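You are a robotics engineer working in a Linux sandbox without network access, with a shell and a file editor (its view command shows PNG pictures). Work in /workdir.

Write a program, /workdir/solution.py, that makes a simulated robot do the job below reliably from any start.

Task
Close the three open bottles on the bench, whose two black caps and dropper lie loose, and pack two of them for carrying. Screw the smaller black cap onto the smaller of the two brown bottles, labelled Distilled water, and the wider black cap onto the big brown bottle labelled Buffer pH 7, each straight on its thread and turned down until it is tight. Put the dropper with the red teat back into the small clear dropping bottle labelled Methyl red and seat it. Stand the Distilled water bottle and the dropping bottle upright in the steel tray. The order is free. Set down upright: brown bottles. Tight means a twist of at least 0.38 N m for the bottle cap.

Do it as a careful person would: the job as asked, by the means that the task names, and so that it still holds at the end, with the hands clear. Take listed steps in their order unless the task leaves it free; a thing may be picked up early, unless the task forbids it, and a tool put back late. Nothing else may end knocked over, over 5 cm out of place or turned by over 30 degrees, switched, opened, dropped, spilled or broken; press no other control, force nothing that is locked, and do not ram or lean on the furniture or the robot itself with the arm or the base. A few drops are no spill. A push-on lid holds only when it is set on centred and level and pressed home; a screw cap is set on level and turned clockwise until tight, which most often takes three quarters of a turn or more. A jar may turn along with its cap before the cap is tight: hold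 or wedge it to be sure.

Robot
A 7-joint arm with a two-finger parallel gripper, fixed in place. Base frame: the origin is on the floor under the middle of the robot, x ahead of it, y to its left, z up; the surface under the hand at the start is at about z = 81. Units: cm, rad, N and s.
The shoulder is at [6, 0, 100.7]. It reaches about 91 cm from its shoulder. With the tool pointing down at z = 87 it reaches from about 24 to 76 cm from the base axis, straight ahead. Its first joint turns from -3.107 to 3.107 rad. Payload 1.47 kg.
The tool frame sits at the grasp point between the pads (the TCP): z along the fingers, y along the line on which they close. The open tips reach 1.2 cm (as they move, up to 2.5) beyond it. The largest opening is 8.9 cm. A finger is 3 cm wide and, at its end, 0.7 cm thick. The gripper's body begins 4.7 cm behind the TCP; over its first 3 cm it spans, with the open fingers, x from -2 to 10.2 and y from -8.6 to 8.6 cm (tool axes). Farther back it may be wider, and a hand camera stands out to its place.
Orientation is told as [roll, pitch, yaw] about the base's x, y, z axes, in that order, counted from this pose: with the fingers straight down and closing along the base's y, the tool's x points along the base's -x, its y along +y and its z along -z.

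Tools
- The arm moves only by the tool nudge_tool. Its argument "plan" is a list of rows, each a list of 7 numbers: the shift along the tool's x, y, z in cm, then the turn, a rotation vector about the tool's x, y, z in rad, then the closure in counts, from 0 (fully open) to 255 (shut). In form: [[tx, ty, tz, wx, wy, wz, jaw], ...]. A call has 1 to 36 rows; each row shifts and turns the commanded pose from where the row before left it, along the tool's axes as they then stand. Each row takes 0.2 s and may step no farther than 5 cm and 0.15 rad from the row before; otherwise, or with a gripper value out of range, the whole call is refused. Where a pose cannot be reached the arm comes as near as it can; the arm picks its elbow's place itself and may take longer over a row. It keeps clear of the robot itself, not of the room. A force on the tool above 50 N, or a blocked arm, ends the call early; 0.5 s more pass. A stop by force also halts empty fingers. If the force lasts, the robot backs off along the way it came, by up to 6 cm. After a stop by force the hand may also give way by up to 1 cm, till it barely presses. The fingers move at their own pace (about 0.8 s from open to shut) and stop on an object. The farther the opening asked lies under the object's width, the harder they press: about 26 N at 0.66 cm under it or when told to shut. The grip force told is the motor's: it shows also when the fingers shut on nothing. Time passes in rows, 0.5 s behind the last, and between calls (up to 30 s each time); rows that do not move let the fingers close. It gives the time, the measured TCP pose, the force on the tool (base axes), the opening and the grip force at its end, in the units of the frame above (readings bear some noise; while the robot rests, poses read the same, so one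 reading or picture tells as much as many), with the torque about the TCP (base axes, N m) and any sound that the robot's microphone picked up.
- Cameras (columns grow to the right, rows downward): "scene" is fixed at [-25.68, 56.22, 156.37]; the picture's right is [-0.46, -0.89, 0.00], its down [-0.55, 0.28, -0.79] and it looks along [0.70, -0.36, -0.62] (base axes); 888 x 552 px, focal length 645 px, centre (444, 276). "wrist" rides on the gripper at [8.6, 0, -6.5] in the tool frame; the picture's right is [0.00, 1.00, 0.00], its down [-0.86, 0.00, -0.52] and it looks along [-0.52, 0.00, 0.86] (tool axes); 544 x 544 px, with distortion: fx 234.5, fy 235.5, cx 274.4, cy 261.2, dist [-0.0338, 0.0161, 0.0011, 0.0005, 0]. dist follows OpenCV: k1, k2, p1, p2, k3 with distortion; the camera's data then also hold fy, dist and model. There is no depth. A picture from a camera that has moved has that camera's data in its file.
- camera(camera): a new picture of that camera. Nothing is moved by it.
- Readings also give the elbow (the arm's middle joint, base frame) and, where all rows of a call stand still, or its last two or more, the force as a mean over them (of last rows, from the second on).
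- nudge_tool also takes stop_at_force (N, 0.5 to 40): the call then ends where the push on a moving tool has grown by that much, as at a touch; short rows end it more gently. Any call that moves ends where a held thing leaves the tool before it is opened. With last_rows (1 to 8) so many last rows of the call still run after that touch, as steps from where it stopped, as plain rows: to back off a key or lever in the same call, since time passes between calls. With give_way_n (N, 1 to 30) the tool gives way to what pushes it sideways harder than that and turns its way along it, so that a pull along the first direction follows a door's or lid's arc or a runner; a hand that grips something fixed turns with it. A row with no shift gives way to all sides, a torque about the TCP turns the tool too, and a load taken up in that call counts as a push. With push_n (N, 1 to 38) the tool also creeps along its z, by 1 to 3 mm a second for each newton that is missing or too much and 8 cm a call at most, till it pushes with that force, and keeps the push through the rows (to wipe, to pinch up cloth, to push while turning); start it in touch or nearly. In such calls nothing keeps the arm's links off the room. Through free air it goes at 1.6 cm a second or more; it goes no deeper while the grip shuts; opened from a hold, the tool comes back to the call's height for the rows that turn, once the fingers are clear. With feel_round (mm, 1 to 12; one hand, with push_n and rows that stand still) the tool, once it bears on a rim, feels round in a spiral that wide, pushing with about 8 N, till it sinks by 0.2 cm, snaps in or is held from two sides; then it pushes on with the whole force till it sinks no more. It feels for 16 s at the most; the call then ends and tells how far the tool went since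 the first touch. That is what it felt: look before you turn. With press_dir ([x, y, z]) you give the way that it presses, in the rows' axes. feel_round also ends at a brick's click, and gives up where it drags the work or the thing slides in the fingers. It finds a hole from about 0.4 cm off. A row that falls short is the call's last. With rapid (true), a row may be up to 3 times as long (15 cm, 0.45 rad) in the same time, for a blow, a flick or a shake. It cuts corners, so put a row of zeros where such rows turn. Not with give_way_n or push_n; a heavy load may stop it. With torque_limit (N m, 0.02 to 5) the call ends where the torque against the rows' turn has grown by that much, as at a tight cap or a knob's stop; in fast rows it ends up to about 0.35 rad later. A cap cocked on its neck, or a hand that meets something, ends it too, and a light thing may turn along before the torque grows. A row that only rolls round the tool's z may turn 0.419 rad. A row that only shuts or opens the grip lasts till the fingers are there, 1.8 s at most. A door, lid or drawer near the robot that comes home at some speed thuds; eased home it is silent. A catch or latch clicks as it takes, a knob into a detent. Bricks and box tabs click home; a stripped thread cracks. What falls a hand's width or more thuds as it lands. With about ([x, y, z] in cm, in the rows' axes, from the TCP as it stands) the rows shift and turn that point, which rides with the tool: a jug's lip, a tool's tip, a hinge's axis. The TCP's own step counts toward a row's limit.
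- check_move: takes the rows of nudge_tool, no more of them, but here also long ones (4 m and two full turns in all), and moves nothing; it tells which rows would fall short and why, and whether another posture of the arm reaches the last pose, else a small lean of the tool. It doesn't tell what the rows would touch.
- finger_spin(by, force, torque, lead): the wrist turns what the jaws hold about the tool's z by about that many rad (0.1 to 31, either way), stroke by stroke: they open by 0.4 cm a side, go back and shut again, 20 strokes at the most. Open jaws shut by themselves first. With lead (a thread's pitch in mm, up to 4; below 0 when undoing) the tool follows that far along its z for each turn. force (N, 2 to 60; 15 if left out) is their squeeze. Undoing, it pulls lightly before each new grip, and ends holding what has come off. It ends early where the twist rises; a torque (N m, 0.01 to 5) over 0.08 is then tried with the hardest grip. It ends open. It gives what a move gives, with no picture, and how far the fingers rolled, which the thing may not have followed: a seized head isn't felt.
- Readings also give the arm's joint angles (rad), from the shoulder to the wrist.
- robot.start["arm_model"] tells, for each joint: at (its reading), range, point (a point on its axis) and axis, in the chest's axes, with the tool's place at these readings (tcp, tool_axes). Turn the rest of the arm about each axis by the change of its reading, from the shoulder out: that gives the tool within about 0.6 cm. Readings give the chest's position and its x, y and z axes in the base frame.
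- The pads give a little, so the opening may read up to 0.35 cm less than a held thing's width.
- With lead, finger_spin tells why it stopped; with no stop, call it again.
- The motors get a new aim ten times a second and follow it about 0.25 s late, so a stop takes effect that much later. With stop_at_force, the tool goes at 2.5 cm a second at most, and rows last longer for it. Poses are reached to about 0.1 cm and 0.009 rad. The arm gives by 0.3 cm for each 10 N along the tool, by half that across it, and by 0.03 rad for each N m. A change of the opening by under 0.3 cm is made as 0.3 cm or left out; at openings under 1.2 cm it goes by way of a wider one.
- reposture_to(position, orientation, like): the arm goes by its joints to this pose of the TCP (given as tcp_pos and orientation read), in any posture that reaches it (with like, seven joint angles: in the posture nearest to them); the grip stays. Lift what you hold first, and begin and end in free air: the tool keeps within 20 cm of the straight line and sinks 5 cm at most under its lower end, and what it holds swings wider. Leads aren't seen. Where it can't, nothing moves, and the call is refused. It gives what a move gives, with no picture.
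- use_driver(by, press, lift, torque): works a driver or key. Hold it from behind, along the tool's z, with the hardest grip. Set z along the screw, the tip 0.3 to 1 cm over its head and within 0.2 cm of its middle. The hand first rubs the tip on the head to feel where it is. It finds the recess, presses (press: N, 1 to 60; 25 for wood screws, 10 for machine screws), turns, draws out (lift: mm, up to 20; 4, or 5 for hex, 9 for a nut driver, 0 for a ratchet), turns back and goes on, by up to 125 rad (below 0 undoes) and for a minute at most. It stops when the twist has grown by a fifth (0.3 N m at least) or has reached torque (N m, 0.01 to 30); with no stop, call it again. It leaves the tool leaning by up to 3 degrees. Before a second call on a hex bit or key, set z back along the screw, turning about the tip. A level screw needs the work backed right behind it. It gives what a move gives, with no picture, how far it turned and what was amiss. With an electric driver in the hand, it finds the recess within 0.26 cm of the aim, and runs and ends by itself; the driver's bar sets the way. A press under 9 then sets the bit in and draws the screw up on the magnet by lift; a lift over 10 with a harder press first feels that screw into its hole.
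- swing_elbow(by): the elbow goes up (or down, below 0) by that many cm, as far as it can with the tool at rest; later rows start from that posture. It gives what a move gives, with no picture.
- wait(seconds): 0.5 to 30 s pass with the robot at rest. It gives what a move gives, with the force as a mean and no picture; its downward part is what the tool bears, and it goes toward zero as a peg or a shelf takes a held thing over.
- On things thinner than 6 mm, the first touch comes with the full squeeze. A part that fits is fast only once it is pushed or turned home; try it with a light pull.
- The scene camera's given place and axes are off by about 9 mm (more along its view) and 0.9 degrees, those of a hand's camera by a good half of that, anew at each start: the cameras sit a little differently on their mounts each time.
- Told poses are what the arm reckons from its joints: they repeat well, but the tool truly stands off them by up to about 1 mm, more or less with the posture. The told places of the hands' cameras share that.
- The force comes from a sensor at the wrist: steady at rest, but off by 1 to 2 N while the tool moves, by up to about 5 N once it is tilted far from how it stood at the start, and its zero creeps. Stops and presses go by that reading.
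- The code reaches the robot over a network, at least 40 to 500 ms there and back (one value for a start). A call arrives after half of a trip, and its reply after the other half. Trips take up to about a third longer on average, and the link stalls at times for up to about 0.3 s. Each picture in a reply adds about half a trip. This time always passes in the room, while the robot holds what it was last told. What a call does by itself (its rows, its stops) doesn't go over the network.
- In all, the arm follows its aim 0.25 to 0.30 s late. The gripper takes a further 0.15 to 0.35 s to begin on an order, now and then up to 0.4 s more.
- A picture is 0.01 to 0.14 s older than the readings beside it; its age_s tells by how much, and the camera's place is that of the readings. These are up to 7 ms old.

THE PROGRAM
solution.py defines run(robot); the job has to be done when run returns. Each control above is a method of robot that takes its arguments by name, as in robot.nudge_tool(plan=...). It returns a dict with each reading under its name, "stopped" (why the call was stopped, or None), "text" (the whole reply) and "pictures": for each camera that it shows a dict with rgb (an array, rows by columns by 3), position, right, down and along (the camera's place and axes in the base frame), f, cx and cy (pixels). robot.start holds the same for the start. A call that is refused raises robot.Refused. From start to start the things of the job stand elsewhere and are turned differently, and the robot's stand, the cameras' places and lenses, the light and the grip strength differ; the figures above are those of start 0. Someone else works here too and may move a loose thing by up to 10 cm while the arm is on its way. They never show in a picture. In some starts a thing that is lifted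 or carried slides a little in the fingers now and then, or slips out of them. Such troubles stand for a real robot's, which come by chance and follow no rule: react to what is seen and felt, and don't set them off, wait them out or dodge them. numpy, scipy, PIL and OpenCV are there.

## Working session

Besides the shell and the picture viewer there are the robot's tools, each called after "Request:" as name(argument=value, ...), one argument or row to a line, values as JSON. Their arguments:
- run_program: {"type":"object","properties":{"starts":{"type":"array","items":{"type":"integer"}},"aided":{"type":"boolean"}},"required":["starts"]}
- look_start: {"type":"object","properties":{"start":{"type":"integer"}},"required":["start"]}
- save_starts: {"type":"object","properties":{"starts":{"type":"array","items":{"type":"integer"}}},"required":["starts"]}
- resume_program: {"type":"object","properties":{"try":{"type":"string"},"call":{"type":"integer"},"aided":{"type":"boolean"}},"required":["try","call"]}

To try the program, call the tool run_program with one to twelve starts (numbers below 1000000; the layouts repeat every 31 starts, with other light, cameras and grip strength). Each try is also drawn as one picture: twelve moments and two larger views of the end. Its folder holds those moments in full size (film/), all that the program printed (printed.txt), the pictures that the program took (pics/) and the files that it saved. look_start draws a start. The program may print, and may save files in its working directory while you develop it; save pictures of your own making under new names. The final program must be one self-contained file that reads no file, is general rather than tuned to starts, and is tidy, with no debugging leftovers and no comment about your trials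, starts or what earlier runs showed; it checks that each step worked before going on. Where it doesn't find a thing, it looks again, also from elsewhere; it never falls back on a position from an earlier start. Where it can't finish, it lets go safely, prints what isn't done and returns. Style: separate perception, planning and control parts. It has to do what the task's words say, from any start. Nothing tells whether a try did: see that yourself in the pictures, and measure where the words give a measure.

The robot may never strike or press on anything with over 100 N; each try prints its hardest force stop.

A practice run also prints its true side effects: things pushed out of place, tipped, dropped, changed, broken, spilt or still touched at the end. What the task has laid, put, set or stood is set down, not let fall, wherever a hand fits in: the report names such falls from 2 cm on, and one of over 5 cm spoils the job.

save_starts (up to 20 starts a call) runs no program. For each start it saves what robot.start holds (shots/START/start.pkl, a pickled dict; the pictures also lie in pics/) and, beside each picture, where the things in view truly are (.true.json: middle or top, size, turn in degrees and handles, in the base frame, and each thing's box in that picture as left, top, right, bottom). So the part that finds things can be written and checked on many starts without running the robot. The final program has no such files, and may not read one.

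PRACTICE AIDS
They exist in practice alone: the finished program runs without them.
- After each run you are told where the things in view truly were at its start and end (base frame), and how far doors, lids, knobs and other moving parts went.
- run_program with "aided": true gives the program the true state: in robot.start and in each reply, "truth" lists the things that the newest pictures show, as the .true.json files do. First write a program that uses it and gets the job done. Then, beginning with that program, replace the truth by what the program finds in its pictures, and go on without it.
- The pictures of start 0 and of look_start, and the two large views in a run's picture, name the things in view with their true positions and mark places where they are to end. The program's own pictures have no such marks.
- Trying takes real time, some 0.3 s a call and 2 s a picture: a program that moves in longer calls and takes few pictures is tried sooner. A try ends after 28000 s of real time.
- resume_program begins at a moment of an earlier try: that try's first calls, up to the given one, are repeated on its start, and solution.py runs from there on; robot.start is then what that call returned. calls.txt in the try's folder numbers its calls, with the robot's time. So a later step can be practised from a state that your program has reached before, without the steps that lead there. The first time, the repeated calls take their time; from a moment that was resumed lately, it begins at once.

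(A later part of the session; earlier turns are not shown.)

```bash
cd /workdir; cat src/c3_scene.py src/d_plan.py src/e_arm.py
```

```text
@dataclass
class Place:
    foot: np.ndarray            # middle of the underside
    heading: float = 0.0        # dropper: toward its tip; tray: along its long side


class Scene:
    """Where the things stand, as found in the pictures."""

    SURE = {WATER: 0.14, BUFFER: 0.14, VIAL: 0.14, SMALL_CAP: 0.12, WIDE_CAP: 0.12, DROPPER: 0.55, TRAY: 0.45}

    def __init__(self):
        self.bench, self.mount = BENCH_GUESS, np.zeros(7)
        self.places, self.closed = {}, set()
        self.cells = floor_grid(WORK_AREA, 1.0)
        self.bare = np.zeros(self.cells.shape[:2], bool)
        self.clutter = np.zeros((0, 4))

    def foot(self, name):
        if name not in self.places:
            raise Trouble(f"the {name} was not found")
        return self.places[name].foot

    def height(self, name):
        return SHAPES[name].height + (LID_RISE[name] if name in self.closed else 0.0)

    def grip_width(self, name):
        capped = name in self.closed and name != VIAL
        return SHAPES[LID_OF[name] if capped else name].grip_width

    def tray_axes(self):
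        return rot_z(self.places[TRAY].heading)[:2, :2]

    def in_tray(self, point, inset=2.0):
        if TRAY not in self.places:
            return False
        return bool(np.all(np.abs((point[:2] - self.foot(TRAY)[:2]) @ self.tray_axes()) < TRAY_HALF - inset))

    def standing_at(self, point):
        return np.r_[point[:2], self.bench + (TRAY_FLOOR if self.in_tray(point) else 0.0)]

    def posts_of(self, name):
        """Upright cylinders [x, y, r, top] that hold a thing."""
        foot, heading = self.places[name].foot, self.places[name].heading
        if name == TRAY:
            side = np.linspace(-1, 1, 19)
            rim = [(a, b) for a in side for b in (-1, 1)] + [(a, b) for a in (-1, 1) for b in side[1:-1]]
            return [[*(foot[:2] + self.tray_axes() @ ((TRAY_HALF - 0.7) * point)), 0.8, self.bench + TRAY_RIM]
                    for point in rim]
        if name == DROPPER:
            return [[*(foot[:2] + s * unit(heading)), 1.0, foot[2] + 2.2] for s in np.linspace(-4.8, 4.8, 7)]
        posts = [[*foot[:2], r, foot[2] + top] for r, top in SHAPES[name].posts]
        if name in self.closed:
            posts.append([*foot[:2], 1.1 if name == VIAL else posts[-1][2], foot[2] + self.height(name)])
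        return posts

    def posts(self, without=()):
        posts = [post for name in self.places if name not in without for post in self.posts_of(name)]
        return np.vstack([np.reshape(posts, (-1, 4)), self.clutter])

    def best_round(self, views, names, places, reach):
        """Give each of these look-alike things the place where its outline fits best."""
        fits = [(*fit_round(views, SHAPES[name], self.standing_at(place), reach), name)
                for place in places for name in names]
        taken = []
        for foot, score, name in sorted(fits, key=lambda fit: -fit[1]):
            apart = all(np.linalg.norm(foot - other) > 1.5 * SHAPES[name].girth for other in taken)
            if name not in self.places and score > self.SURE[name] and apart:
                self.places[name] = Place(self.standing_at(foot))
                taken.append(foot)
                LOG('found', name, foot.round(2), round(score, 2))

    def survey(self, views, loose):
        """Find the tray, the bottles, the lids that lie loose and whatever else stands about."""
        self.places, bench = {}, self.bench
        middle, heading, score = fit_tray(views, bench)
        LOG('found tray', middle.round(2), round(heading, 2), round(score, 2))
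        if score > self.SURE[TRAY]:
            self.places[TRAY] = Place(np.r_[middle, bench], heading)
        self.best_round(views, (BUFFER, WATER), tinted_places(views, brownness, bench + np.r_[11, 14, 17], 2.0, 7), 4.0)
        self.best_round(views, (VIAL,), tinted_places(views, redness, bench + np.r_[1.5, 3.0], 1.0, 5), 2.0)
        caps = [cap for cap in (SMALL_CAP, WIDE_CAP) if cap in loose]
        rings = [place for cap in caps for place in ringed_places(views, SHAPES[cap].rings[0][0], bench + 2.85, 5)]
        self.best_round(views, caps, [place for place in rings if self.is_open_ground(place)], 0.8)
        reds = tinted_places(views, redness, [bench + DROPPER_AXIS], 0.7, 8) if DROPPER in loose else []
        for place in filter(self.is_open_ground, reds):
            middle, heading, score = fit_dropper(views, bench + DROPPER_AXIS, place)
            LOG('found dropper', middle.round(2), round(heading, 2), round(score, 2))
            if score > self.SURE[DROPPER]:
                self.places[DROPPER] = Place(self.standing_at(middle), heading)
                break
        self.map_bench(views)

    def is_open_ground(self, point):
        return all(np.linalg.norm(point - self.foot(name)[:2]) > SHAPES[name].girth + 1.0
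                   for name in LID_OF if name in self.places)

    def refit(self, name, views):
        """Measure a thing's place anew; gives how far that lies from the old one, or None if it is gone."""
        old = self.places[name]
        if name == DROPPER:
            middle, heading, score = fit_dropper(views, old.foot[2] + DROPPER_AXIS, old.foot[:2])
            new = Place(np.r_[middle, old.foot[2]], heading)
        elif name == TRAY:
            middle, heading, score = fit_tray(views, self.bench, (old.foot[:2], old.heading))
            new = Place(np.r_[middle, old.foot[2]], heading)
        else:
            foot, score = fit_round(views, SHAPES[name], old.foot, 1.0)
            new = Place(foot)
        LOG('refit', name, len(views), new.foot.round(2), round(score, 2))
        if score < 0.8 * self.SURE[name]:
            return None
        self.places[name] = new
        return float(np.linalg.norm(new.foot - old.foot))

    def shows_teat(self, views):
        """Whether the dropper's red teat stands on the dropping bottle."""
        grid = floor_grid(square(self.foot(VIAL), 0.6), 0.2)
        images = [redness(view) for view in views]
        votes = np.mean([level_map(views, images, self.foot(VIAL)[2] + z, grid, 0.01) for z in (10.5, 11.5)], axis=0)
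        LOG('teat', votes.max())
        return votes.max() > 0.7

    def hidden_by_known(self, view):
        """1 where a picture shows one of the things that were found, or the hand."""
        hidden = (view.free < 1).astype(np.uint8)
        around = unit(np.linspace(0, 2 * np.pi, 16, endpoint=False)).T
        for name in self.places:
            corners = np.concatenate([at_height(np.add((x, y), (r + 0.5) * around), z)
                                      for x, y, r, top in self.posts_of(name) for z in (self.bench, top)])
            cv2.fillConvexPoly(hidden, cv2.convexHull(view.pixels(corners).astype(np.int32)), 1)
        return hidden

    def map_bench(self, views):
        """Which cells of the bench are bare, and how tall the things on the others may be."""
        levels = np.arange(0.0, 14.0, 1.0)
        plain, odd = np.zeros((2, len(levels), *self.bare.shape))
        for view in views:
            bright = cv2.morphologyEx((view.grey > 4.45).astype(np.uint8), cv2.MORPH_CLOSE, np.ones((9, 9), np.uint8))
            known = 1 - self.hidden_by_known(view)
            kinds = np.dstack([known * (1 - bright), known * bright]).astype(np.float32)
            votes = view.read(kinds, view.pixels(np.stack([at_height(self.cells, self.bench + z) for z in levels])))
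            plain, odd = plain + votes[..., 0], odd + votes[..., 1]
        sure = (plain[0] > 1.5) & (plain[0] > 4 * odd[0]) & (np.linalg.norm(self.cells - SHOULDER, axis=2) > 28)
        sure = cv2.morphologyEx(sure.astype(np.uint8), cv2.MORPH_OPEN, np.ones((5, 5), np.uint8))
        top = np.zeros_like(sure)
        if sure.any():
            cv2.fillConvexPoly(top, cv2.convexHull(cv2.findNonZero(sure)), 1)
        top = cv2.erode(top, np.ones((3, 3), np.uint8)) > 0
        solid = np.cumprod((odd > 1.5) & (odd > 3 * plain), axis=0).sum(axis=0) * top
        self.bare = top & (solid == 0)
        count, blobs = cv2.connectedComponents((solid > 0).astype(np.uint8))
        for blob in range(1, count):                     # a flat mark has the same outline in all views
            near, far = (cv2.dilate((blobs == blob).astype(np.uint8), np.ones((k, k), np.uint8)) for k in (3, 7))
            ring = far > near
            share = odd[0][ring].sum() / (odd[0] + plain[0] + 1e-6)[ring].sum()
            BL.append((self.cells[blobs == blob].mean(0), (blobs == blob).sum(), solid[blobs == blob].max(), share))
        cells = self.cells[solid > 0]
        self.clutter = np.c_[cells, np.full(len(cells), 0.8), self.bench + solid[solid > 0] + 1.0]


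# ======================================================================================
# Planning
# ======================================================================================

NO_LOAD = np.zeros((0, 4))


def line(start, goal, step=4.0, polar=False):
    """Poses from `start` (left out) to `goal`; with `polar`, on an arc round the robot."""
    turn = np.hypot(goal[4] - start[4], abs(goal[3] - start[3]) + abs(goal[5] - start[5]))
    length = np.linalg.norm(goal[:3] - start[:3]) * (1.2 if polar else 1.0)
    count = int(max(1, np.ceil(length / step), np.ceil(turn / 0.12)))
    poses = []
    for t in np.arange(1, count + 1) / count:
        pose = start + (goal - start) * t
        if polar:
            r = radius(start) + (radius(goal) - radius(start)) * t
            pose[:2] = SHOULDER + r * unit(azimuth(start) + (azimuth(goal) - azimuth(start)) * t)
        poses.append(pose)
    return poses


def polyline(corners, step=4.0):
    return [pose for a, b in zip(corners, corners[1:]) for pose in line(a, b, step)]


def gap_to_posts(balls, posts):
    """Least distance between balls [x, y, z, r] and upright cylinders [x, y, r, top]."""
    if len(posts) == 0 or len(balls) == 0:
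        return np.inf
    beside = np.linalg.norm(balls[:, None, :2] - posts[None, :, :2], axis=2) - posts[:, 2]
    above = balls[:, None, 2] - posts[:, 3]
    return float(np.min(np.hypot(np.maximum(beside, 0), np.maximum(above, 0)) - balls[:, None, 3]))


class Planner:
    """Checks reach and clearance, and finds ways through free air."""

    def __init__(self, chain, scene):
        self.chain, self.scene = chain, scene

    def gap(self, pose, joints, hand, posts):
        """Clearance of arm and hand; the finger tips alone may come close to the bench."""
        placed = np.c_[hand[:, :3] @ frame(pose).T + pose[:3], hand[:, 3]]
        balls = np.vstack([placed, self.chain.balls(joints)])
        bulky = balls[balls[:, 3] > 1.6]
        return min(gap_to_posts(balls, posts), float(np.min(bulky[:, 2] - bulky[:, 3])) - self.scene.bench)

    def trace(self, poses, joints, hand, posts, margin):
        """Follow the poses; gives the last joint angles, or None if a pose is out of reach or too tight."""
        for pose in poses:
            joints = self.chain.solve(pose, joints)
            if joints is None or not self.chain.within_limits(joints):
                return None
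            if self.gap(pose, joints, hand, posts) < margin:
                return None
        return joints

    def room(self, poses, hand, posts):
        """Least clearance along poses taken with the elbow up; below zero if one is out of reach."""
        joints, least = None, np.inf
        for pose in poses:
            joints = self.chain.solve(pose, joints)
            if joints is None or not self.chain.within_limits(joints, 0.08) or joints[3] < 0.5:
                return -1.0
            least = min(least, self.gap(pose, joints, hand, posts))
        return least

    def raised(self, pose, height, may_lean):
        """The pose lifted to a height, leaning or drawn in as far as its reach asks."""
        pose = np.r_[pose[:2], max(pose[2], height), pose[3:]]
        for _ in range(12):
            joints = self.chain.solve(pose)
            if joints is not None and joints[3] > 0.55:
                break
            if may_lean and pose[4] < 0.7:
                pose[4] += 0.1
            else:
                pose[:2] -= 2.0 * unit(azimuth(pose))
        return pose

    def ways(self, start, goal):
        yield line(start, goal, polar=True)
        for rise, may_lean in itertools.product((28, 32, 37, 22, 16, 43), (True, False)):
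            first, second = (self.raised(p, self.scene.bench + rise, may_lean) for p in (start, goal))
            yield line(start, first) + line(first, second, polar=True) + line(second, goal)

    def route(self, start, joints, goal, hand):
        """Poses from here to the goal, with as much room as there is to be had."""
        posts = self.scene.posts()
        end = self.chain.solve(goal)
        if end is not None:
            tightest = min(self.gap(start, joints, hand, posts), self.gap(goal, end, hand, posts))
            for margin in (4.0, 2.0, 0.7):
                for poses in self.ways(start, goal):
                    if self.trace(poses, joints, hand, posts, min(margin, tightest - 0.2)) is not None:
                        return poses
        raise Trouble("no clear way for the arm")


# ======================================================================================
# Control
# ======================================================================================

STILL = [0.0] * 6


class Arm:
    """Moves the hand through poses and keeps track of where it has been told to be."""

    def __init__(self, robot):
        self.robot, self.reply = robot, robot.start
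        self.jaw, self.pose = 0, None
        self.aim_at_reading()

    tcp = property(lambda self: read_tool(self.reply)[0])
    joints = property(lambda self: np.array(self.reply["joint angles"], float))
    force = property(lambda self: np.array(self.reply["wrist_force"], float))
    moment = property(lambda self: np.array(self.reply["moment"], float))
    opening = property(lambda self: float(self.reply["width"]))

    def aim_at_reading(self, share=1.0):
        """Draw the reckoned commanded pose toward the measured one."""
        tcp, axes = read_tool(self.reply)
        if share < 1.0 and np.linalg.norm(tcp - self.aim) < 0.2:
            tcp = self.aim + share * (tcp - self.aim)
            axes = self.aim_axes @ Rotation.from_rotvec(share * rotvec(self.aim_axes.T @ axes)).as_matrix()
        self.aim, self.aim_axes = tcp, axes

    def send(self, rows, **options):
        plan = [[*map(float, row), self.jaw] for row in rows]
        self.reply = self.robot.nudge_tool(plan=plan, **options)
        return self.reply["stopped"] or ("out of reach" if "out of reach" in self.reply["text"] else None)

    def follow(self, poses, **options):
        """Run through the poses; gives the reason if the arm stopped on the way, else None."""
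        for first in range(0, len(poses), 36):
            batch, rows = poses[first:first + 36], []
            for pose in batch:
                axes = frame(pose)
                rows.append([*(self.aim_axes.T @ (pose[:3] - self.aim)), *rotvec(self.aim_axes.T @ axes)])
                self.aim, self.aim_axes = pose[:3], axes
            stop = self.send(rows, **options)
            if stop:
                self.take_stock([self.pose] + batch)
                return stop
            self.pose = batch[-1].copy()
            self.aim_at_reading(0.4)
        return None

    def take_stock(self, poses):
        """After a stop: carry on from where the hand is, with the angles of the nearest of the poses."""
        self.aim_at_reading()
        nearest = min(poses, key=lambda pose: np.linalg.norm(pose[:3] - self.aim)
                      + 20 * np.linalg.norm(rotvec(frame(pose).T @ self.aim_axes)))
        self.pose = np.r_[self.aim, nearest[3:]]
        self.pose[5] += rotvec(frame(self.pose).T @ self.aim_axes)[2]

    def move(self, goal, step=4.0, **options):
        return self.follow(line(self.pose, goal, step), **options)

    def reposture(self, pose, joints):
        orientation = Rotation.from_matrix(frame(pose) @ READ_ZERO).as_euler("xyz")
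        self.reply = self.robot.reposture_to(position=pose[:3].tolist(), orientation=orientation.tolist(),
                                             like=joints.tolist())
        self.take_stock([pose])

    def set_opening(self, opening):
        self.jaw = int(np.clip(round(255 * (1 - opening / MAX_OPENING)), 0, 255))
        self.send([STILL])
        return self.opening

    def shut(self):
        return self.set_opening(0.0)

    def rest(self):
        """Stand still for a moment; gives the force."""
        self.reply = self.robot.wait(seconds=0.5)
        return self.force

    def picture(self):
        return {**self.reply, **self.robot.camera(camera="wrist")}
```

```bash
cd /workdir; cat solution.py | tail -120; cat dev/ds.py dev/t_scene.py dev/t1.py; ls runs | tail -30
```

```text
# ======================================================================================
# Control
# ======================================================================================

STILL = [0.0] * 6


class Arm:
    """Moves the hand through poses and keeps track of where it has been told to be."""

    def __init__(self, robot):
        self.robot, self.reply = robot, robot.start
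        self.jaw, self.pose = 0, None
        self.aim_at_reading()

    tcp = property(lambda self: read_tool(self.reply)[0])
    joints = property(lambda self: np.array(self.reply["joint angles"], float))
    force = property(lambda self: np.array(self.reply["wrist_force"], float))
    moment = property(lambda self: np.array(self.reply["moment"], float))
    opening = property(lambda self: float(self.reply["width"]))

    def aim_at_reading(self, share=1.0):
        """Draw the reckoned commanded pose toward the measured one."""
        tcp, axes = read_tool(self.reply)
        if share < 1.0 and np.linalg.norm(tcp - self.aim) < 0.2:
            tcp = self.aim + share * (tcp - self.aim)
            axes = self.aim_axes @ Rotation.from_rotvec(share * rotvec(self.aim_axes.T @ axes)).as_matrix()
        self.aim, self.aim_axes = tcp, axes

    def send(self, rows, **options):
        plan = [[*map(float, row), self.jaw] for row in rows]
        self.reply = self.robot.nudge_tool(plan=plan, **options)
        return self.reply["stopped"] or ("out of reach" if "out of reach" in self.reply["text"] else None)

    def follow(self, poses, **options):
        """Run through the poses; gives the reason if the arm stopped on the way, else None."""
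        for first in range(0, len(poses), 36):
            batch, rows = poses[first:first + 36], []
            for pose in batch:
                axes = frame(pose)
                rows.append([*(self.aim_axes.T @ (pose[:3] - self.aim)), *rotvec(self.aim_axes.T @ axes)])
                self.aim, self.aim_axes = pose[:3], axes
            stop = self.send(rows, **options)
            if stop:
                self.take_stock([self.pose] + batch)
                return stop
            self.pose = batch[-1].copy()
            self.aim_at_reading(0.4)
        return None

    def take_stock(self, poses):
        """After a stop: carry on from where the hand is, with the angles of the nearest of the poses."""
        self.aim_at_reading()
        nearest = min(poses, key=lambda pose: np.linalg.norm(pose[:3] - self.aim)
                      + 20 * np.linalg.norm(rotvec(frame(pose).T @ self.aim_axes)))
        self.pose = np.r_[self.aim, nearest[3:]]
        self.pose[5] += rotvec(frame(self.pose).T @ self.aim_axes)[2]

    def move(self, goal, step=4.0, **options):
        return self.follow(line(self.pose, goal, step), **options)

    def reposture(self, pose, joints):
        orientation = Rotation.from_matrix(frame(pose) @ READ_ZERO).as_euler("xyz")
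        self.reply = self.robot.reposture_to(position=pose[:3].tolist(), orientation=orientation.tolist(),
                                             like=joints.tolist())
        self.take_stock([pose])

    def set_opening(self, opening):
        self.jaw = int(np.clip(round(255 * (1 - opening / MAX_OPENING)), 0, 255))
        self.send([STILL])
        return self.opening

    def shut(self):
        return self.set_opening(0.0)

    def rest(self):
        """Stand still for a moment; gives the force."""
        self.reply = self.robot.wait(seconds=0.5)
        return self.force

    def picture(self):
        return {**self.reply, **self.robot.camera(camera="wrist")}

import pickle
PROF={'water':[(4.0,16.5),(1.8,19.2)],'buffer':[(5.0,20),(2.2,22.7)],'vial':[(2.6,8.4)]}
class TScene:
    bench=81.0
    def __init__(s): s.T={}
    def learn(s,truth):
        for t in truth:
            n=t['name']; c=t.get('centre',t.get('top'))
            key={('reagent bottle',8.0):'water',('reagent bottle',10.0):'buffer',('dropping bottle',5.1):'vial',('bottle cap',3.4):'cap_s',('bottle cap',4.3):'cap_b',('dropper',2.2):'dropper',('steel tray',17.0):'tray'}.get((n,t.get('size',[0])[0]),n)
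            s.T[key]=dict(t,c=np.array(c,float))
    def posts(s):
        return np.array([[*s.T[k]['c'][:2],r,81+h] for k in PROF if k in s.T for r,h in PROF[k]])
def run(robot):
    chain=Chain(robot.start); arm=Arm(robot); sc=TScene(); pl=Planner(chain,sc); sc.learn(robot.start['truth']); data=[]
    def snap(tag):
        r=arm.picture(); sc.learn(r['truth']); d=dict(r); d['tag']=tag; d['pose']=arm.pose.copy()
        d['pictures']={k:dict(v,rgb=cv2.imencode('.png',v['rgb'])[1]) for k,v in r['pictures'].items()}; data.append(d)
    def go(p):
        st=arm.follow(pl.route(arm.pose,arm.joints,p,hand_balls(arm.opening)))
        if st: print('STOP',st,p)
    def P(az,r,z,lean,spin): return np.array([*(SHOULDER+r*unit(az)),z,az,lean,spin])
    S=[P(1.5,42,116,.45,0),P(1.0,42,116,.45,0),P(.5,42,116,.45,0),P(0,42,116,.45,0),P(.55,45,114,0,1.5),P(.8,38,114,0,2.8),P(1.05,45,114,0,-1.5)]
    arm.reposture(S[0],chain.solve(S[0])); pass
    for p in S: go(p); snap('survey')
    for key,top,dist in (('buffer',103.7,8),('water',100.2,8),('vial',89.4,9),('cap_s',84.1,9),('cap_b',84.1,9),('dropper',82.1,11)):
        if key not in sc.T: print('missing',key); continue
        c=sc.T[key]['c'].copy(); c[2]=top
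        for spin in ((1.4,0,-1.6) if key in('buffer','water','vial') else (0,-1.6)):
            for d,lean in itertools.product((dist,dist+5,dist+10),(0,.2,.4,.6) if spin else (.54,.7)):
                p=pose_with(c,[1.5,0,d],azimuth(c),lean,spin)
                if pl.room([p],hand_balls(8.89),sc.posts())>2.5: break
            else: print('no view',key,spin); continue
            try: go(p); snap(key)
            except Trouble as e: print(key,spin,e)
    pickle.dump((data,sc.T),open('data.pkl','wb'))
import pickle,cv2,numpy as np,sys,glob
sys.path.insert(0,'/workdir')
from montage import montage
def load(path):
    data,T=pickle.load(open(path,'rb'))
    for d in data:
        for v in d['pictures'].values(): v['rgb']=cv2.imdecode(v['rgb'],1)
    return data,T
def gam(i,g=0.5): return (255*(i/255.)**g).astype(np.uint8)
exec(open('dev/ds.py').read())
exec(''.join(open('src/'+f).read() for f in('a_head.py','b_geom.py','c1_view.py','c2_find.py','c3_scene.py')))
import time
LOG=lambda *a:None
np.set_printoptions(precision=2,suppress=True,linewidth=170)
cal=pickle.load(open('dev/cal.pkl','rb')); K={'buffer':BUFFER,'water':WATER,'vial':VIAL,'cap_s':SMALL_CAP,'cap_b':WIDE_CAP,'tray':TRAY,'dropper':DROPPER}; out=[]
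for f,(m,b) in cal.items():
    data,T=load(f); sv=[View(d,m) for d in data if d['tag']=='survey']
    for n in (7,4):
        sc=Scene(); sc.bench=b; t=time.time(); sc.survey(sv[:n],{SMALL_CAP,WIDE_CAP,DROPPER})
        print(f[9:16],n,' '.join('%s %s'%(k,'%.2f'%np.linalg.norm(sc.foot(v)[:2]-T[k]['c'][:2]) if v in sc.places else 'MISSING') for k,v in K.items()),len(sc.clutter),sc.shows_teat(sv[:n]),'%.1fs'%(time.time()-t))
        im=np.zeros(sc.bare.shape+(3,),np.uint8); im[sc.bare]=70
        for x,y,r,top in sc.posts(): cv2.circle(im,(int(round(x+20)),int(round(y+30))),int(r),(255-int((top-81)*11),min(255,int((top-81)*18)),0 if r==.8 else 255),-1)
        if len(out)<12: out.append(im[::-1].copy())
montage(out,'view/a.png',4,3.0)
exec(open('dev/base.py').read()); exec(open('dev/kin.py').read())
import json
st=pickle.load(open('shots/0/start.pkl','rb')); k=Kin(st)
np.set_printoptions(precision=2,suppress=True,linewidth=150)
p,R,P,A=k.fk([0.667, 0.632, 0.166, 1.445, -0.108, 1.07, -2.295]); print(p,rpy_of(R))
p,R,P,A=k.fk([0,0,0,0,0,0,0]); print(p,R,P,A,sep='\n')
for tilt in (0,0.2,0.4,0.6,0.8,1.0,1.57):
  out=[]
  for z in (83.5,88,92,101,104,106,108,112,120):
    rs=[r for r in np.arange(15,95,1.) if k.ik(np.array([6+r,0,z]),aim(0,tilt),[0,0.3,0,1.4,0,1.1-tilt,0]) is not None]
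    out.append((z,rs[0],rs[-1]))
  print(tilt,[tuple(map(float,o)) for o in out])
s2=2**-.5
for s in range(31):
    T={}
    for c in ('scene','wrist'):
        for t in json.load(open(f'shots/{s}/pics/000_{c}.true.json'))['things']:
            T[t['name']+str(t['size'][0])]=np.array(t.get('centre',t.get('top')))[:2]
    tr=T['steel tray17.0']; uv=lambda p:np.array([p[1]-p[0],p[0]+p[1]])*s2
    f=lambda n:'%6.1f %6.1f r%3.0f'%(*uv(T[n]-tr),np.linalg.norm(T[n]-[6,0]))
    print('%2d tray u,v %5.1f %5.1f r%3.0f | small %s | big %s | drop %s'%(s,*uv(tr),np.linalg.norm(tr-[6,0]),f('reagent bottle8.0'),f('reagent bottle10.0'),f('dropping bottle5.1')))
009_start3
009_start4
009_start5
010_start0
011_start0
012_start0
013_start0
014_start0
015_start0
016_start0
017_start0
018_start3
018_start9
019_start3
019_start9
020_start3
020_start9
021_start10
022_start31
022_start32
022_start33
022_start35
022_start36
022_start37
022_start38
022_start39
022_start42
022_start44
022_start45
022_start46
```

View /workdir/start0/pics/000_scene.png

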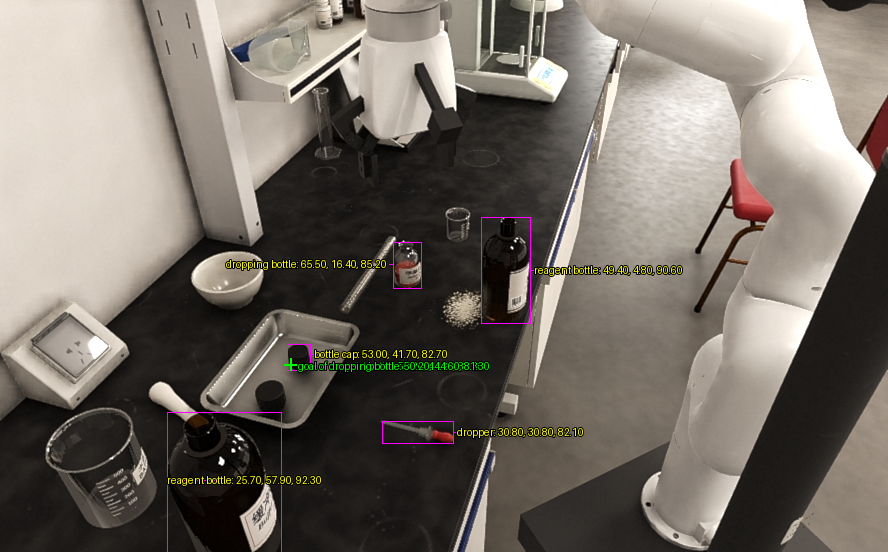

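```bash
cd /workdir; python dev/t1.py | tail -40; cat dev/arm2.py; ls dev runs/019_start3
```

```text
 [-0.  1. -0.]
 [-0.  0.  1.]]
0 [(83.5, 19.0, 72.0), (88.0, 15.0, 71.0), (92.0, 15.0, 70.0), (101.0, 15.0, 67.0), (104.0, 15.0, 66.0), (106.0, 15.0, 65.0), (108.0, 15.0, 64.0), (112.0, 15.0, 61.0), (120.0, 15.0, 55.0)]
0.2 [(83.5, 25.0, 77.0), (88.0, 22.0, 76.0), (92.0, 15.0, 75.0), (101.0, 15.0, 73.0), (104.0, 15.0, 71.0), (106.0, 15.0, 70.0), (108.0, 15.0, 69.0), (112.0, 15.0, 67.0), (120.0, 15.0, 61.0)]
0.4 [(83.5, 30.0, 81.0), (88.0, 28.0, 81.0), (92.0, 25.0, 80.0), (101.0, 15.0, 78.0), (104.0, 15.0, 77.0), (106.0, 15.0, 76.0), (108.0, 15.0, 75.0), (112.0, 15.0, 73.0), (120.0, 15.0, 68.0)]
0.6 [(83.5, 34.0, 85.0), (88.0, 34.0, 85.0), (92.0, 32.0, 84.0), (101.0, 17.0, 83.0), (104.0, 15.0, 82.0), (106.0, 15.0, 81.0), (108.0, 15.0, 80.0), (112.0, 15.0, 79.0), (120.0, 15.0, 74.0)]
0.8 [(83.5, 36.0, 87.0), (88.0, 37.0, 87.0), (92.0, 37.0, 87.0), (101.0, 29.0, 86.0), (104.0, 21.0, 86.0), (106.0, 19.0, 85.0), (108.0, 17.0, 85.0), (112.0, 15.0, 83.0), (120.0, 15.0, 79.0)]
1.0 [(83.5, 34.0, 88.0), (88.0, 37.0, 89.0), (92.0, 39.0, 89.0), (101.0, 37.0, 89.0), (104.0, 34.0, 88.0), (106.0, 31.0, 88.0), (108.0, 24.0, 88.0), (112.0, 20.0, 87.0), (120.0, 15.0, 84.0)]
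1.57 [(83.5, 19.0, 84.0), (88.0, 20.0, 86.0), (92.0, 15.0, 87.0), (101.0, 41.0, 89.0), (104.0, 38.0, 89.0), (106.0, 38.0, 89.0), (108.0, 39.0, 89.0), (112.0, 38.0, 89.0), (120.0, 32.0, 88.0)]
 0 tray u,v  -4.0  67.0 r 63 | small  -27.6  -28.7 r 44 | big   26.7   -7.9 r 61 | drop  -30.8   -9.1 r 62
 1 tray u,v   6.0  72.1 r 69 | small  -31.6  -28.2 r 45 | big   24.8  -14.8 r 64 | drop   -3.6  -22.7 r 46
 2 tray u,v   6.1  72.0 r 69 | small   -4.2  -17.3 r 51 | big   32.0   -6.1 r 75 | drop  -24.7  -12.7 r 57
 3 tray u,v  -4.0  72.0 r 68 | small  -21.1  -29.6 r 43 | big   18.5  -18.4 r 53 | drop  -22.2    6.4 r 77
 4 tray u,v   6.0  72.1 r 69 | small  -20.7  -28.5 r 41 | big   32.1  -11.6 r 70 | drop  -15.9    8.3 r 76
 5 tray u,v   1.1  67.0 r 63 | small   -9.6  -27.7 r 35 | big   33.4  -15.0 r 61 | drop  -30.3  -29.9 r 41
 6 tray u,v  -4.0  67.0 r 63 | small  -11.5  -26.1 r 38 | big   25.6  -25.0 r 46 | drop  -40.8  -21.8 r 58
 7 tray u,v   1.1  67.0 r 63 | small  -31.3  -22.9 r 48 | big   22.0  -17.6 r 53 | drop   -8.8  -31.1 r 32
 8 tray u,v   6.1  72.0 r 69 | small  -23.3  -29.8 r 40 | big   21.8  -27.7 r 51 | drop   -9.3  -30.0 r 38
 9 tray u,v  -4.0  62.0 r 58 | small  -33.2   -9.8 r 58 | big   23.5  -21.6 r 43 | drop   -2.8  -15.8 r 42
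10 tray u,v   1.1  62.0 r 58 | small  -23.8  -25.7 r 37 | big   20.6   -7.9 r 56 | drop  -34.4  -10.3 r 56
11 tray u,v   6.0  67.0 r 64 | small  -20.1  -28.6 r 36 | big   22.4   -5.4 r 66 | drop   -8.7  -23.5 r 39
12 tray u,v   6.0  67.0 r 64 | small   -8.3  -24.9 r 38 | big   20.4  -28.4 r 46 | drop  -25.7  -11.6 r 53
13 tray u,v   6.0  62.0 r 59 | small  -10.3  -28.5 r 29 | big   27.0  -13.7 r 58 | drop  -25.8    6.4 r 66
14 tray u,v   6.0  62.0 r 59 | small   -5.6  -26.9 r 31 | big   33.0   -6.6 r 67 | drop  -24.5    8.5 r 68
15 tray u,v   1.1  67.0 r 63 | small  -23.4  -21.8 r 45 | big   25.6  -24.5 r 49 | drop  -40.7  -28.3 r 49
16 tray u,v   1.0  67.0 r 63 | small  -27.9  -23.5 r 45 | big   26.7   -8.8 r 63 | drop  -30.3  -12.2 r 56
17 tray u,v   1.1  67.0 r 63 | small  -18.4  -27.6 r 37 | big   25.6  -18.4 r 54 | drop  -22.6  -15.3 r 50
18 tray u,v   1.1  62.0 r 58 | small  -26.7  -28.5 r 36 | big   22.6  -28.4 r 41 | drop  -16.1  -27.8 r 32
19 tray u,v   6.0  67.0 r 64 | small  -21.8   -9.6 r 54 | big   31.6  -20.4 r 60 | drop  -14.3  -31.1 r 32
20 tray u,v   1.1  67.0 r 63 | small   -4.7  -21.5 r 41 | big   22.8  -16.3 r 54 | drop  -27.6  -13.4 r 54
21 tray u,v  -4.0  67.0 r 63 | small   13.3  -14.8 r 50 | big   35.6  -17.5 r 58 | drop  -16.1  -25.2 r 41
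22 tray u,v   1.1  62.0 r 58 | small  -17.9  -23.4 r 37 | big   26.3  -28.7 r 43 | drop  -18.0  -14.4 r 45
23 tray u,v   1.0  72.0 r 68 | small  -10.3  -15.6 r 52 | big   22.6   -4.2 r 69 | drop  -19.0    8.2 r 77
24 tray u,v   6.0  72.1 r 69 | small  -24.8  -20.9 r 49 | big   28.2  -16.8 r 64 | drop  -15.8  -28.6 r 40
25 tray u,v   1.0  72.0 r 68 | small   -7.4  -18.3 r 49 | big   26.7  -22.6 r 55 | drop  -17.9  -14.1 r 55
26 tray u,v   6.0  62.0 r 59 | small   -9.1  -16.1 r 42 | big   25.7  -11.8 r 58 | drop  -33.9  -24.6 r 41
27 tray u,v   1.1  67.0 r 63 | small  -16.6  -23.5 r 41 | big   17.5  -19.3 r 49 | drop  -26.9    7.7 r 74
28 tray u,v  -4.0  62.0 r 58 | small  -23.0  -26.7 r 39 | big   33.9  -28.4 r 45 | drop  -35.9  -18.8 r 53
29 tray u,v   6.0  62.0 r 59 | small   -4.2  -20.7 r 38 | big   24.9  -28.0 r 46 | drop  -39.5  -16.5 r 51
30 tray u,v   1.1  67.0 r 63 | small  -27.4  -21.8 r 46 | big   36.7  -18.9 r 61 | drop    0.1  -12.4 r 51
def rz(a): return Rot.from_euler('z',a).as_matrix()
def azim(p): return float(np.arctan2(p[1],p[0]-6))
class Arm2:
    def __init__(s,robot,start=None):
        s.r=robot; s.last=robot.start; s.kin=Kin(start or robot.start)
        s.jaw=255 if robot.start['finger_force']>5 else int(round(255*(1-robot.start['width']/8.89))); s.sync()
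    p=property(lambda s:np.array(s.last['tcp_pos'],float))
    R=property(lambda s:rot_of(s.last['orientation']))
    q=property(lambda s:np.array(s.last['joint angles'],float))
    def sync(s): s.ap,s.aR=s.p,s.R
    def line(s,p,R,k,step,turn):
        w=Rot.from_matrix(s.aR.T@R).as_rotvec()
        n=int(max(1,np.ceil(np.linalg.norm(p-s.ap)/step),np.ceil(np.linalg.norm(w+[0,0,2*np.pi*k])/turn)))
        return [(s.ap+(p-s.ap)*t,s.aR@Rot.from_rotvec(w*t).as_matrix()@rz(2*np.pi*k*t)) for t in np.arange(1,n+1)/n]
    def ok(s,poses):
        q=s.q
        for p,R in poses:
            q=s.kin.ik(p,R,q)
            if q is None or abs(q[6])>3.04: return None
        return q
    def go(s,p,R=None,step=4.5,turn=0.13,**kw):
        p=np.array(p,float); R=s.aR if R is None else R
        for k in (0,1,-1):
            poses=s.line(p,R,k,step,turn); q=s.ok(poses)
            if q is not None: break
        else: raise RuntimeError(f'no path to {p} from {s.q}')
        s.qp=q
        for i in range(0,len(poses),36):
            rows=[]
            for pp,RR in poses[i:i+36]:
                rows.append([*map(float,s.aR.T@(pp-s.ap)),*map(float,Rot.from_matrix(s.aR.T@RR).as_rotvec()),s.jaw]); s.ap,s.aR=pp,RR
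            s.last=s.r.nudge_tool(plan=rows,**kw)
            if s.last['stopped'] or 'out of reach' in s.last['text']:
                s.sync()
                if 'stop_at_force' not in kw: show(s.last,'!!')
                break
        return s.last
    def raw(s,rows,**kw):
        s.last=s.r.nudge_tool(plan=[[*map(float,r),s.jaw] for r in rows],**kw); s.sync(); return s.last
    def open(s,w): s.grip(int(round(255*(1-w/8.89))))
    def grip(s,jaw=255):
        s.jaw=jaw; s.last=s.r.nudge_tool(plan=[[0,0,0,0,0,0,jaw]]); return s.last
ST0=None
ST0={'arm_model': {'at': [0.73443, -0.0857, 0.00349, 1.38823, 0.00157, 1.83731, -2.4014], 'range': [[-3.05433, 3.05433], [-2.02458, 2.05949], [-3.05433, 3.05433], [-0.05236, 3.15905], [-3.05433, 3.05433], [-1.65806, 3.10669], [-3.05433, 3.05433]], 'point': [[6.0, 0.0, 0.0], [6.0, 0.0, 0.0], [4.14, -1.68, 29.19], [8.01, 1.84, 29.64], [30.92, 22.68, 46.19], [30.92, 22.68, 46.19], [36.54, 27.81, 36.51]], 'axis': [[0.0, 0.0, 1.0], [-0.6702, 0.7422, 0.0], [-0.0635, -0.0573, 0.9963], [-0.6728, 0.7399, -0.0003], [0.7133, 0.6487, 0.2651], [-0.6731, 0.7396, 0.0012], [0.0005, 0.0021, -1.0]], 'slides': [False, False, False, False, False, False, False], 'tcp': [36.55, 27.85, 21.53], 'tool_axes': [[-1.0, 0.0019, -0.0005], [0.0019, 1.0, 0.0021], [0.0005, 0.0021, -1.0]]}, 'chest position': [-0.0, -0.0, 100.7]}
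def relax(a,pn,F0,M0,n=3):
    for k in range(n):
        F=np.array(a.last['wrist_force'])-F0; M=np.array(a.last['moment'])-M0; F[2]=0; M[2]=0
        R=a.R; d=R.T@(0.02*F); w=R.T@(0.02*M)
        a.raw([[*d,*w]]+[[0]*6]*2,push_n=pn); show(a.last,'  relax')
dev:
arm2.py
base.py
cal.pkl
camlib.py
collect.py
ds.py
kin.py
side.py
t1.py
t_blob.py
t_cal.py
t_det.py
t_fit.py
t_fit2.py
t_ov.py
t_scene.py
t_side.py
t_side2.py
t_tray.py

runs/019_start3:
calls.txt
film
film.png
pics
printed.txt
solution.py
```

```bash
cd /workdir; for r in 016_start0 017_start0 019_start3; do echo "=== $r"; awk '/^def run/,0' runs/$r/solution.py; done; cat runs/017_start0/printed.txt | cut -c1-170 | head -70; cat runs/019_start3/printed.txt | cut -c1-170
```

```text
=== 016_start0
def run(robot):
    a=Arm2(robot,ST0); R=a.R
    def st(tag):
        r=robot.camera(camera='wrist'); T=[t for t in r['truth'] if 'centre' in t and np.hypot(t['centre'][0]-49.4,t['centre'][1]-4.8)<3]
        ex=[x[:110] for x in a.last['text'].split('\n')[13:] if not x.startswith(('mean','stopped in'))]
        print(tag,a.last['t'],a.last['tcp_pos'],a.last['wrist_force'],[(t['centre'],t['tilt']) for t in T],ex,(a.last['stopped'] or '')[:150] if tag=='feel' else ''); return np.array(T[0]['centre'])
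    c=st('0')
    for off in ([0.15,0,0],[0,0.2,0],[0.3,0,0],[0,-0.35,0]):
        p=c+R@off; print(off)
        a.go([p[0],p[1],103.8],R); a.go([p[0],p[1],100.5],step=0.15,stop_at_force=4); st('touch')
        a.raw([[0]*6]*5,push_n=9); st('push')
        if a.p[2]>102:
            a.raw([[0]*6]*5,push_n=9,feel_round=5); st('feel')
        a.raw([[0,0,-0.5,0,0,0]]*8); c=st('up')
=== 017_start0
def run(robot):
    a=Arm2(robot,ST0); R=a.R
    def tr():
        r=robot.camera(camera='wrist'); T=[t for t in r['truth'] if 'centre' in t and np.hypot(t['centre'][0]-49.4,t['centre'][1]-4.8)<3]
        print([(t['centre'],t['tilt']) for t in T],a.last['tcp_pos'],a.last['orientation'])
    tr()
    c=np.array([49.4,4.8,0])
    for dy in np.arange(-0.21,0.22,0.07):
        row=[]
        for dx in np.arange(-0.21,0.22,0.07):
            p=c+[dx,dy,0]
            a.go([p[0],p[1],103.5],R); F0=np.array(a.last['wrist_force']); q=a.p
            a.go([p[0],p[1],102.5],step=0.1,stop_at_force=1.5)
            row.append('%5.2f,%5.2f:%6.2f'%(q[0]-c[0],q[1]-c[1],a.p[2]))
            a.go([p[0],p[1],103.5],R)
        print(' | '.join(row))
    tr()
=== 019_start3
def run(robot):
    chain=Chain(robot.start); arm=Arm(robot); sc=TScene(); pl=Planner(chain,sc); sc.learn(robot.start['truth']); data=[]
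    def snap(tag):
        r=arm.picture(); sc.learn(r['truth']); d=dict(r); d['tag']=tag; d['pose']=arm.pose.copy()
        d['pictures']={k:dict(v,rgb=cv2.imencode('.png',v['rgb'])[1]) for k,v in r['pictures'].items()}; data.append(d)
    def go(p):
        st=arm.follow(pl.route(arm.pose,arm.joints,p,hand_balls(arm.opening)))
        if st: print('STOP',st,p)
    def P(az,r,z,lean,spin): return np.array([*(SHOULDER+r*unit(az)),z,az,lean,spin])
    S=[P(1.5,42,116,.45,0),P(1.0,42,116,.45,0),P(.5,42,116,.45,0),P(0,42,116,.45,0),P(.55,45,114,0,1.5),P(.8,38,114,0,2.8),P(1.05,45,114,0,-1.5)]
    arm.reposture(S[0],chain.solve(S[0])); print(arm.reply['text'][-300:],arm.joints)
    for p in S: go(p); snap('survey')
    for key,top,dist in (('buffer',103.7,8),('water',100.2,8),('vial',89.4,9),('cap_s',84.1,9),('cap_b',84.1,9),('dropper',82.1,11)):
        if key not in sc.T: print('missing',key); continue
        c=sc.T[key]['c'].copy(); c[2]=top
        for spin in (1.4,0,-1.6):
            for d,lean in itertools.product((dist,dist+5,dist+10),(0,.2,.4,.6)):
                p=pose_with(c,[1.5,0,d],azimuth(c),lean,spin)
                if pl.room([p],hand_balls(8.89),sc.posts())>2.5: break
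            else: print('no view',key,spin); continue
            try: go(p); snap(key)
            except Trouble as e: print(key,spin,e)
    print(arm.joints,chain.solve(arm.pose))
    pickle.dump((data,sc.T),open('data.pkl','wb'))
[([49.4, 4.8, 90.6], 0), ([49.3, 4.9, 102.5], 1)] [49.38, 4.86, 103.99] [-0.005, 0.001, -0.338]
-0.18,-0.24:103.01 | -0.20,-0.25:103.01 | -0.10,-0.18:102.99 | -0.04,-0.21:103.00 |  0.02,-0.24:102.99 |  0.14,-0.26:102.99 |  0.27,-0.24:102.97
-0.23,-0.12:103.00 | -0.13,-0.17:103.02 | -0.12,-0.14:102.99 |  0.02,-0.10:103.00 |  0.08,-0.10:102.51 |  0.16,-0.12:102.98 |  0.13,-0.13:103.00
-0.19,-0.06:103.01 | -0.20,-0.07:102.99 | -0.09,-0.11:103.01 |  0.02,-0.12:102.52 |  0.16,-0.07:102.44 |  0.11,-0.09:102.50 |  0.28,-0.07:102.98
-0.20, 0.03:103.01 | -0.10,-0.04:103.02 | -0.12, 0.01:103.02 |  0.05, 0.05:102.47 |  0.00,-0.02:102.52 |  0.23, 0.03:102.97 |  0.22, 0.06:103.00
-0.28, 0.06:103.02 | -0.17, 0.02:102.99 | -0.09, 0.11:103.01 |  0.00, 0.05:103.01 |  0.04, 0.08:103.00 |  0.13, 0.05:102.98 |  0.25, 0.00:102.98
-0.22, 0.13:102.99 | -0.17, 0.23:102.98 | -0.12, 0.07:103.01 | -0.06, 0.13:103.01 |  0.05, 0.08:103.00 |  0.10, 0.15:103.00 |  0.21, 0.25:102.99
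-0.19, 0.24:103.02 | -0.22, 0.23:103.01 | -0.02, 0.23:103.02 | -0.07, 0.19:102.98 |  0.01, 0.20:103.00 |  0.04, 0.19:103.00 |  0.29, 0.27:102.99
[([49.4, 4.8, 90.6], 0), ([49.5, 5.0, 102.1], 1)] [49.54, 5.03, 103.54] [-0.005, -0.003, -0.332]
0.452, -1.644]
wrist_force: [-0.3, -0.6, -0.5]
moment: [0.09, -0.04, -0.04]
width: 8.88
finger_force: 0.1
joint angles: [1.456, -0.527, 0.033, 2.143, 0.024, 1.073, -0.016]
elbow: [4.72, -10.11, 128.71]
chest position: [0.0, 0.01, 100.7]
chest axes: [[1.0, 0.0, 0.0], [0.0, 1.0, 0.0], [0.0, 0.0, 1.0]] [ 1.456 -0.527  0.033  2.143  0.024  1.073 -0.016]
Traceback (most recent call last):
  File "solution.py", line 360, in run
    for p in S: go(p); snap('survey')
                ~~^^^
  File "solution.py", line 355, in go
    st=arm.follow(pl.route(arm.pose,arm.joints,p,hand_balls(arm.opening)))
                                    ^^^^^^^^^^
  File "solution.py", line 269, in <lambda>
    joints = property(lambda self: np.array(self.reply["joint angles"], float))
                                            ~~~~~~~~~~^^^^^^^^^^^^^^^^
KeyError: 'joint angles'
```

```bash
cd /workdir; for r in 005_start0 010_start0 012_start0 013_start0 014_start0; do echo "=== $r"; awk '/^def run/,0' runs/$r/solution.py; done; cat dev/base.py | head -40
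```

```text
=== 005_start0
def run(robot):
    a=Arm(robot)
    a.go([40,26,112],aim(0.7,0,-1.6)); show(a.last)
    R=aim(0.7,0,-1.6)
    a.grip(90)
    a.go([53,41.7,95],R); a.go([53,41.7,88],R);show(a.last)
    for k in range(2):
        a.last=robot.nudge_tool(plan=[[0,0,0,0,0,0,90]]); show(a.last,'zero')
    for k in range(3):
        a.go([53,41.7,88],R); show(a.last,'again')
    a.go([53,41.7,84.2],R,step=1); show(a.last,'at cap')
    a.grip(255); show(a.last,'grip')
    a.go([53,41.7,92],R); show(a.last,'lift'); tru(robot,near=a.p)
    R=aim(0.1,0,-2.7)
    a.go([48,30,107]); a.go([49.4,4.8,107],R); a.go([49.4,4.8,104],R,step=1);a.go([49.4,4.8,104],R); show(a.last,'above'); tru(robot,near=a.p)
    a.go([49.4,4.8,99.5],R,step=0.1,stop_at_force=4); show(a.last,'touch'); tru(robot,near=a.p)
    for k in range(5):
        a.last=robot.nudge_tool(plan=[[0,0,0,0,0,0.1,255]]*10,push_n=12,torque_limit=0.5); show(a.last,'turn'); tru(robot,near=a.p)
        if a.last['stopped']: break
=== 010_start0
def run(robot):
    a=Arm2(robot,ST0)
    def rel():
        r=robot.camera(camera='wrist'); T=[t for t in r['truth'] if 'centre' in t and np.hypot(t['centre'][0]-49.4,t['centre'][1]-4.8)<3]
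        print('     ',[(t['centre'],t['yaw']) for t in T],'rel',(T[1]['yaw']-T[0]['yaw'])%360); return np.array(T[1]['centre'])
    c=rel()
    a.open(4.7); a.raw([[0,0,-2,0,0,0]]); 
    out=[]
    for d in range(0,50,4):
        a.go([c[0],c[1],100.7],aim(0.1,0,-1.5+np.radians(d))); a.grip(255); out.append((d,a.last['width'],a.last['moment'][2])); a.open(4.3)
    print(out); c=rel()
    R=aim(0.1,0,-1.5)
    for pn,tl in ((24,0.55),(24,0.55)):
        a.open(4.7); a.raw([[0,0,-2,0,0,0]]); 
        a.go([c[0],c[1],100.9],R); F0=np.array(a.last['wrist_force']); M0=np.array(a.last['moment'])
        a.grip(255); show(a.last,'grip')
        a.raw([[0,0,0,0,0,0]]*6,push_n=pn); show(a.last,'push')
        relax(a,pn,F0,M0)
        for k in range(5):
            a.raw([[0,0,0,0,0,0.06]]*2,push_n=pn); show(a.last,'turn %d'%pn); c=rel()
=== 012_start0
def run(robot):
    a=Arm2(robot,ST0)
    B=np.array([25.7,57.9])
    def rel():
        r=robot.camera(camera='wrist'); T=[t for t in r['truth'] if 'centre' in t and np.hypot(*(t['centre'][:2]-B))<3 and 'bottle' in t['name']]
        print('     ',T[0]['yaw'],'rel',(T[1]['yaw']-T[0]['yaw'])%360); return np.array(T[1]['centre'])
    a.raw([[0,0,0,0,0,0]]*5,push_n=18); print(a.last['moment'],a.last['wrist_force'])
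    for k in range(16):
        a.raw([[0,0,0,0,0,0.045]],push_n=18); print(k,a.last['tcp_pos'][2],round(np.degrees(a.last['orientation'][2]),1),a.last['moment'],a.last['wrist_force'],a.last['width'],end=''); c=rel()
=== 013_start0
def run(robot):
    a=Arm2(robot,ST0)
    def rel():
        r=robot.camera(camera='wrist'); T=[t for t in r['truth'] if 'centre' in t and np.hypot(t['centre'][0]-49.4,t['centre'][1]-4.8)<3]
        print('  ',T[0]['yaw'],'rel',(T[1]['yaw']-T[0]['yaw'])%360); return np.array(T[1]['centre'])
    a.open(4.7); a.raw([[0,0,-2,0,0,0]]); 
    a.go([49.4,4.8,101.0],aim(0.1,0,-1.5+0.31)); a.grip()
    a.raw([[0,0,0,0,0,0]]*6,push_n=24); 
    a.raw([[*(a.R.T@[-0.25,-0.05,0]),*(a.R.T@[0,0.012,0])]]+[[0]*6]*2,push_n=24); print(a.last['moment'],a.last['wrist_force'])
    for k in range(22):
        a.raw([[0,0,0,0,0,0.045]],push_n=24 if k<14 else 26); print(k,a.last['tcp_pos'][2],round(np.degrees(a.last['orientation'][2]),1),a.last['moment'],a.last['wrist_force'],a.last['width'],end=''); c=rel()
=== 014_start0
def run(robot):
    a=Arm2(robot); np.set_printoptions(precision=2,suppress=True)
    def dq(): print('   q',a.q,'pred',a.qp)
    tau=0.3; ax=np.array([1,1,0])/2**.5; C=np.array([30.8,30.8,82.1])
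    R=aim(np.pi/4,tau,np.pi)
    # lowest point of the finger end 0.15 above the bench; the finger's tip-side edge 0.15 short of the collar
    corner=C+ax*(-2.4); corner[2]=81.15+3*np.sin(tau)
    P=corner-R@np.array([-1.5,0,2.5])
    a.open(3.8); a.go([30,30,105],R); dq(); a.go(P-R[:,2]*5,R); dq(); tru(robot,near=C); a.go(P,R,step=0.5,stop_at_force=5); show(a.last,'at'); dq()
    a.grip(); show(a.last,'grip'); 
    a.go(P+[0,0,8]); show(a.last,'up'); tru(robot,near=C)
    tipT=R.T@(C+ax*5.55-P); print(tipT)
    a.go([36,32,108]); 
    az=-0.33; R=aim(az,np.pi/2-tau,0); M=np.array([65.5,16.4,89.4])
    a.go([45,28,108],aim(0.3,0.3,0)); dq()
    a.go(M+[0,0,8]-R@tipT,R); dq(); tru(robot,near=M)
    a.go(M+[0,0,1]-R@tipT,R); a.go(M+[0,0,1]-R@tipT+(a.ap-a.p),R); show(a.last,'above'); dq(); tru(robot,near=M); robot.camera(camera='scene')
    a.go(a.ap+[0,0,-5],step=0.3,stop_at_force=4); show(a.last,'in'); tru(robot,near=M)
    a.go(a.ap+[0,0,-4.5],step=0.15,stop_at_force=4); show(a.last,'in'); tru(robot,near=M); robot.camera(camera='scene')
import numpy as np, pickle, time
from scipy.spatial.transform import Rotation as Rot
R0=np.diag([-1.,1.,-1.])
def rot_of(o): return Rot.from_euler('xyz',o).as_matrix()@R0
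def rpy_of(R): return Rot.from_matrix(R@R0).as_euler('xyz')
def down(yaw): return rot_of([0,0,yaw])
class Arm:
    def __init__(s,robot):
        s.r=robot; s.last=robot.start; s.jaw=0 if robot.start['width']>8 else 255
    @property
    def p(s): return np.array(s.last['tcp_pos'],float)
    @property
    def R(s): return rot_of(s.last['orientation'])
    def rows(s,p,R,step=4.5,turn=0.14,jaw=None):
        p0,R0_=s.p,s.R
        w=Rot.from_matrix(R0_.T@R).as_rotvec()
        n=int(max(1,np.ceil(np.linalg.norm(p-p0)/step),np.ceil(np.linalg.norm(w)/turn)))
        out=[]
        for k in range(n):
            Rk=R0_@Rot.from_rotvec(w*k/n).as_matrix()
            out.append([*map(float,Rk.T@(p-p0)/n),*map(float,w/n),s.jaw if jaw is None else jaw])
        return out
    def go(s,p,R=None,step=4.5,turn=0.14,**kw):
        p=np.array(p,float); R=s.R if R is None else R
        rows=s.rows(p,R,step,turn)
        for k in range(0,len(rows),36):
            s.last=s.r.nudge_tool(plan=rows[k:k+36],**kw)
            if s.last['stopped']: break
        return s.last
    def grip(s,jaw):
        s.jaw=jaw; s.last=s.r.nudge_tool(plan=[[0,0,0,0,0,0,jaw]]); return s.last
    def brief(s,tag=''):
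        l=s.last
        print(tag,{k:l.get(k) for k in('t','tcp_pos','orientation','wrist_force','moment','width','finger_force','joint angles','stopped')})
def truth(start):
    T={}
    for t in start['truth'] if isinstance(start['truth'],list) else []:
        pass
    return T
def show(l,tag=''):
```

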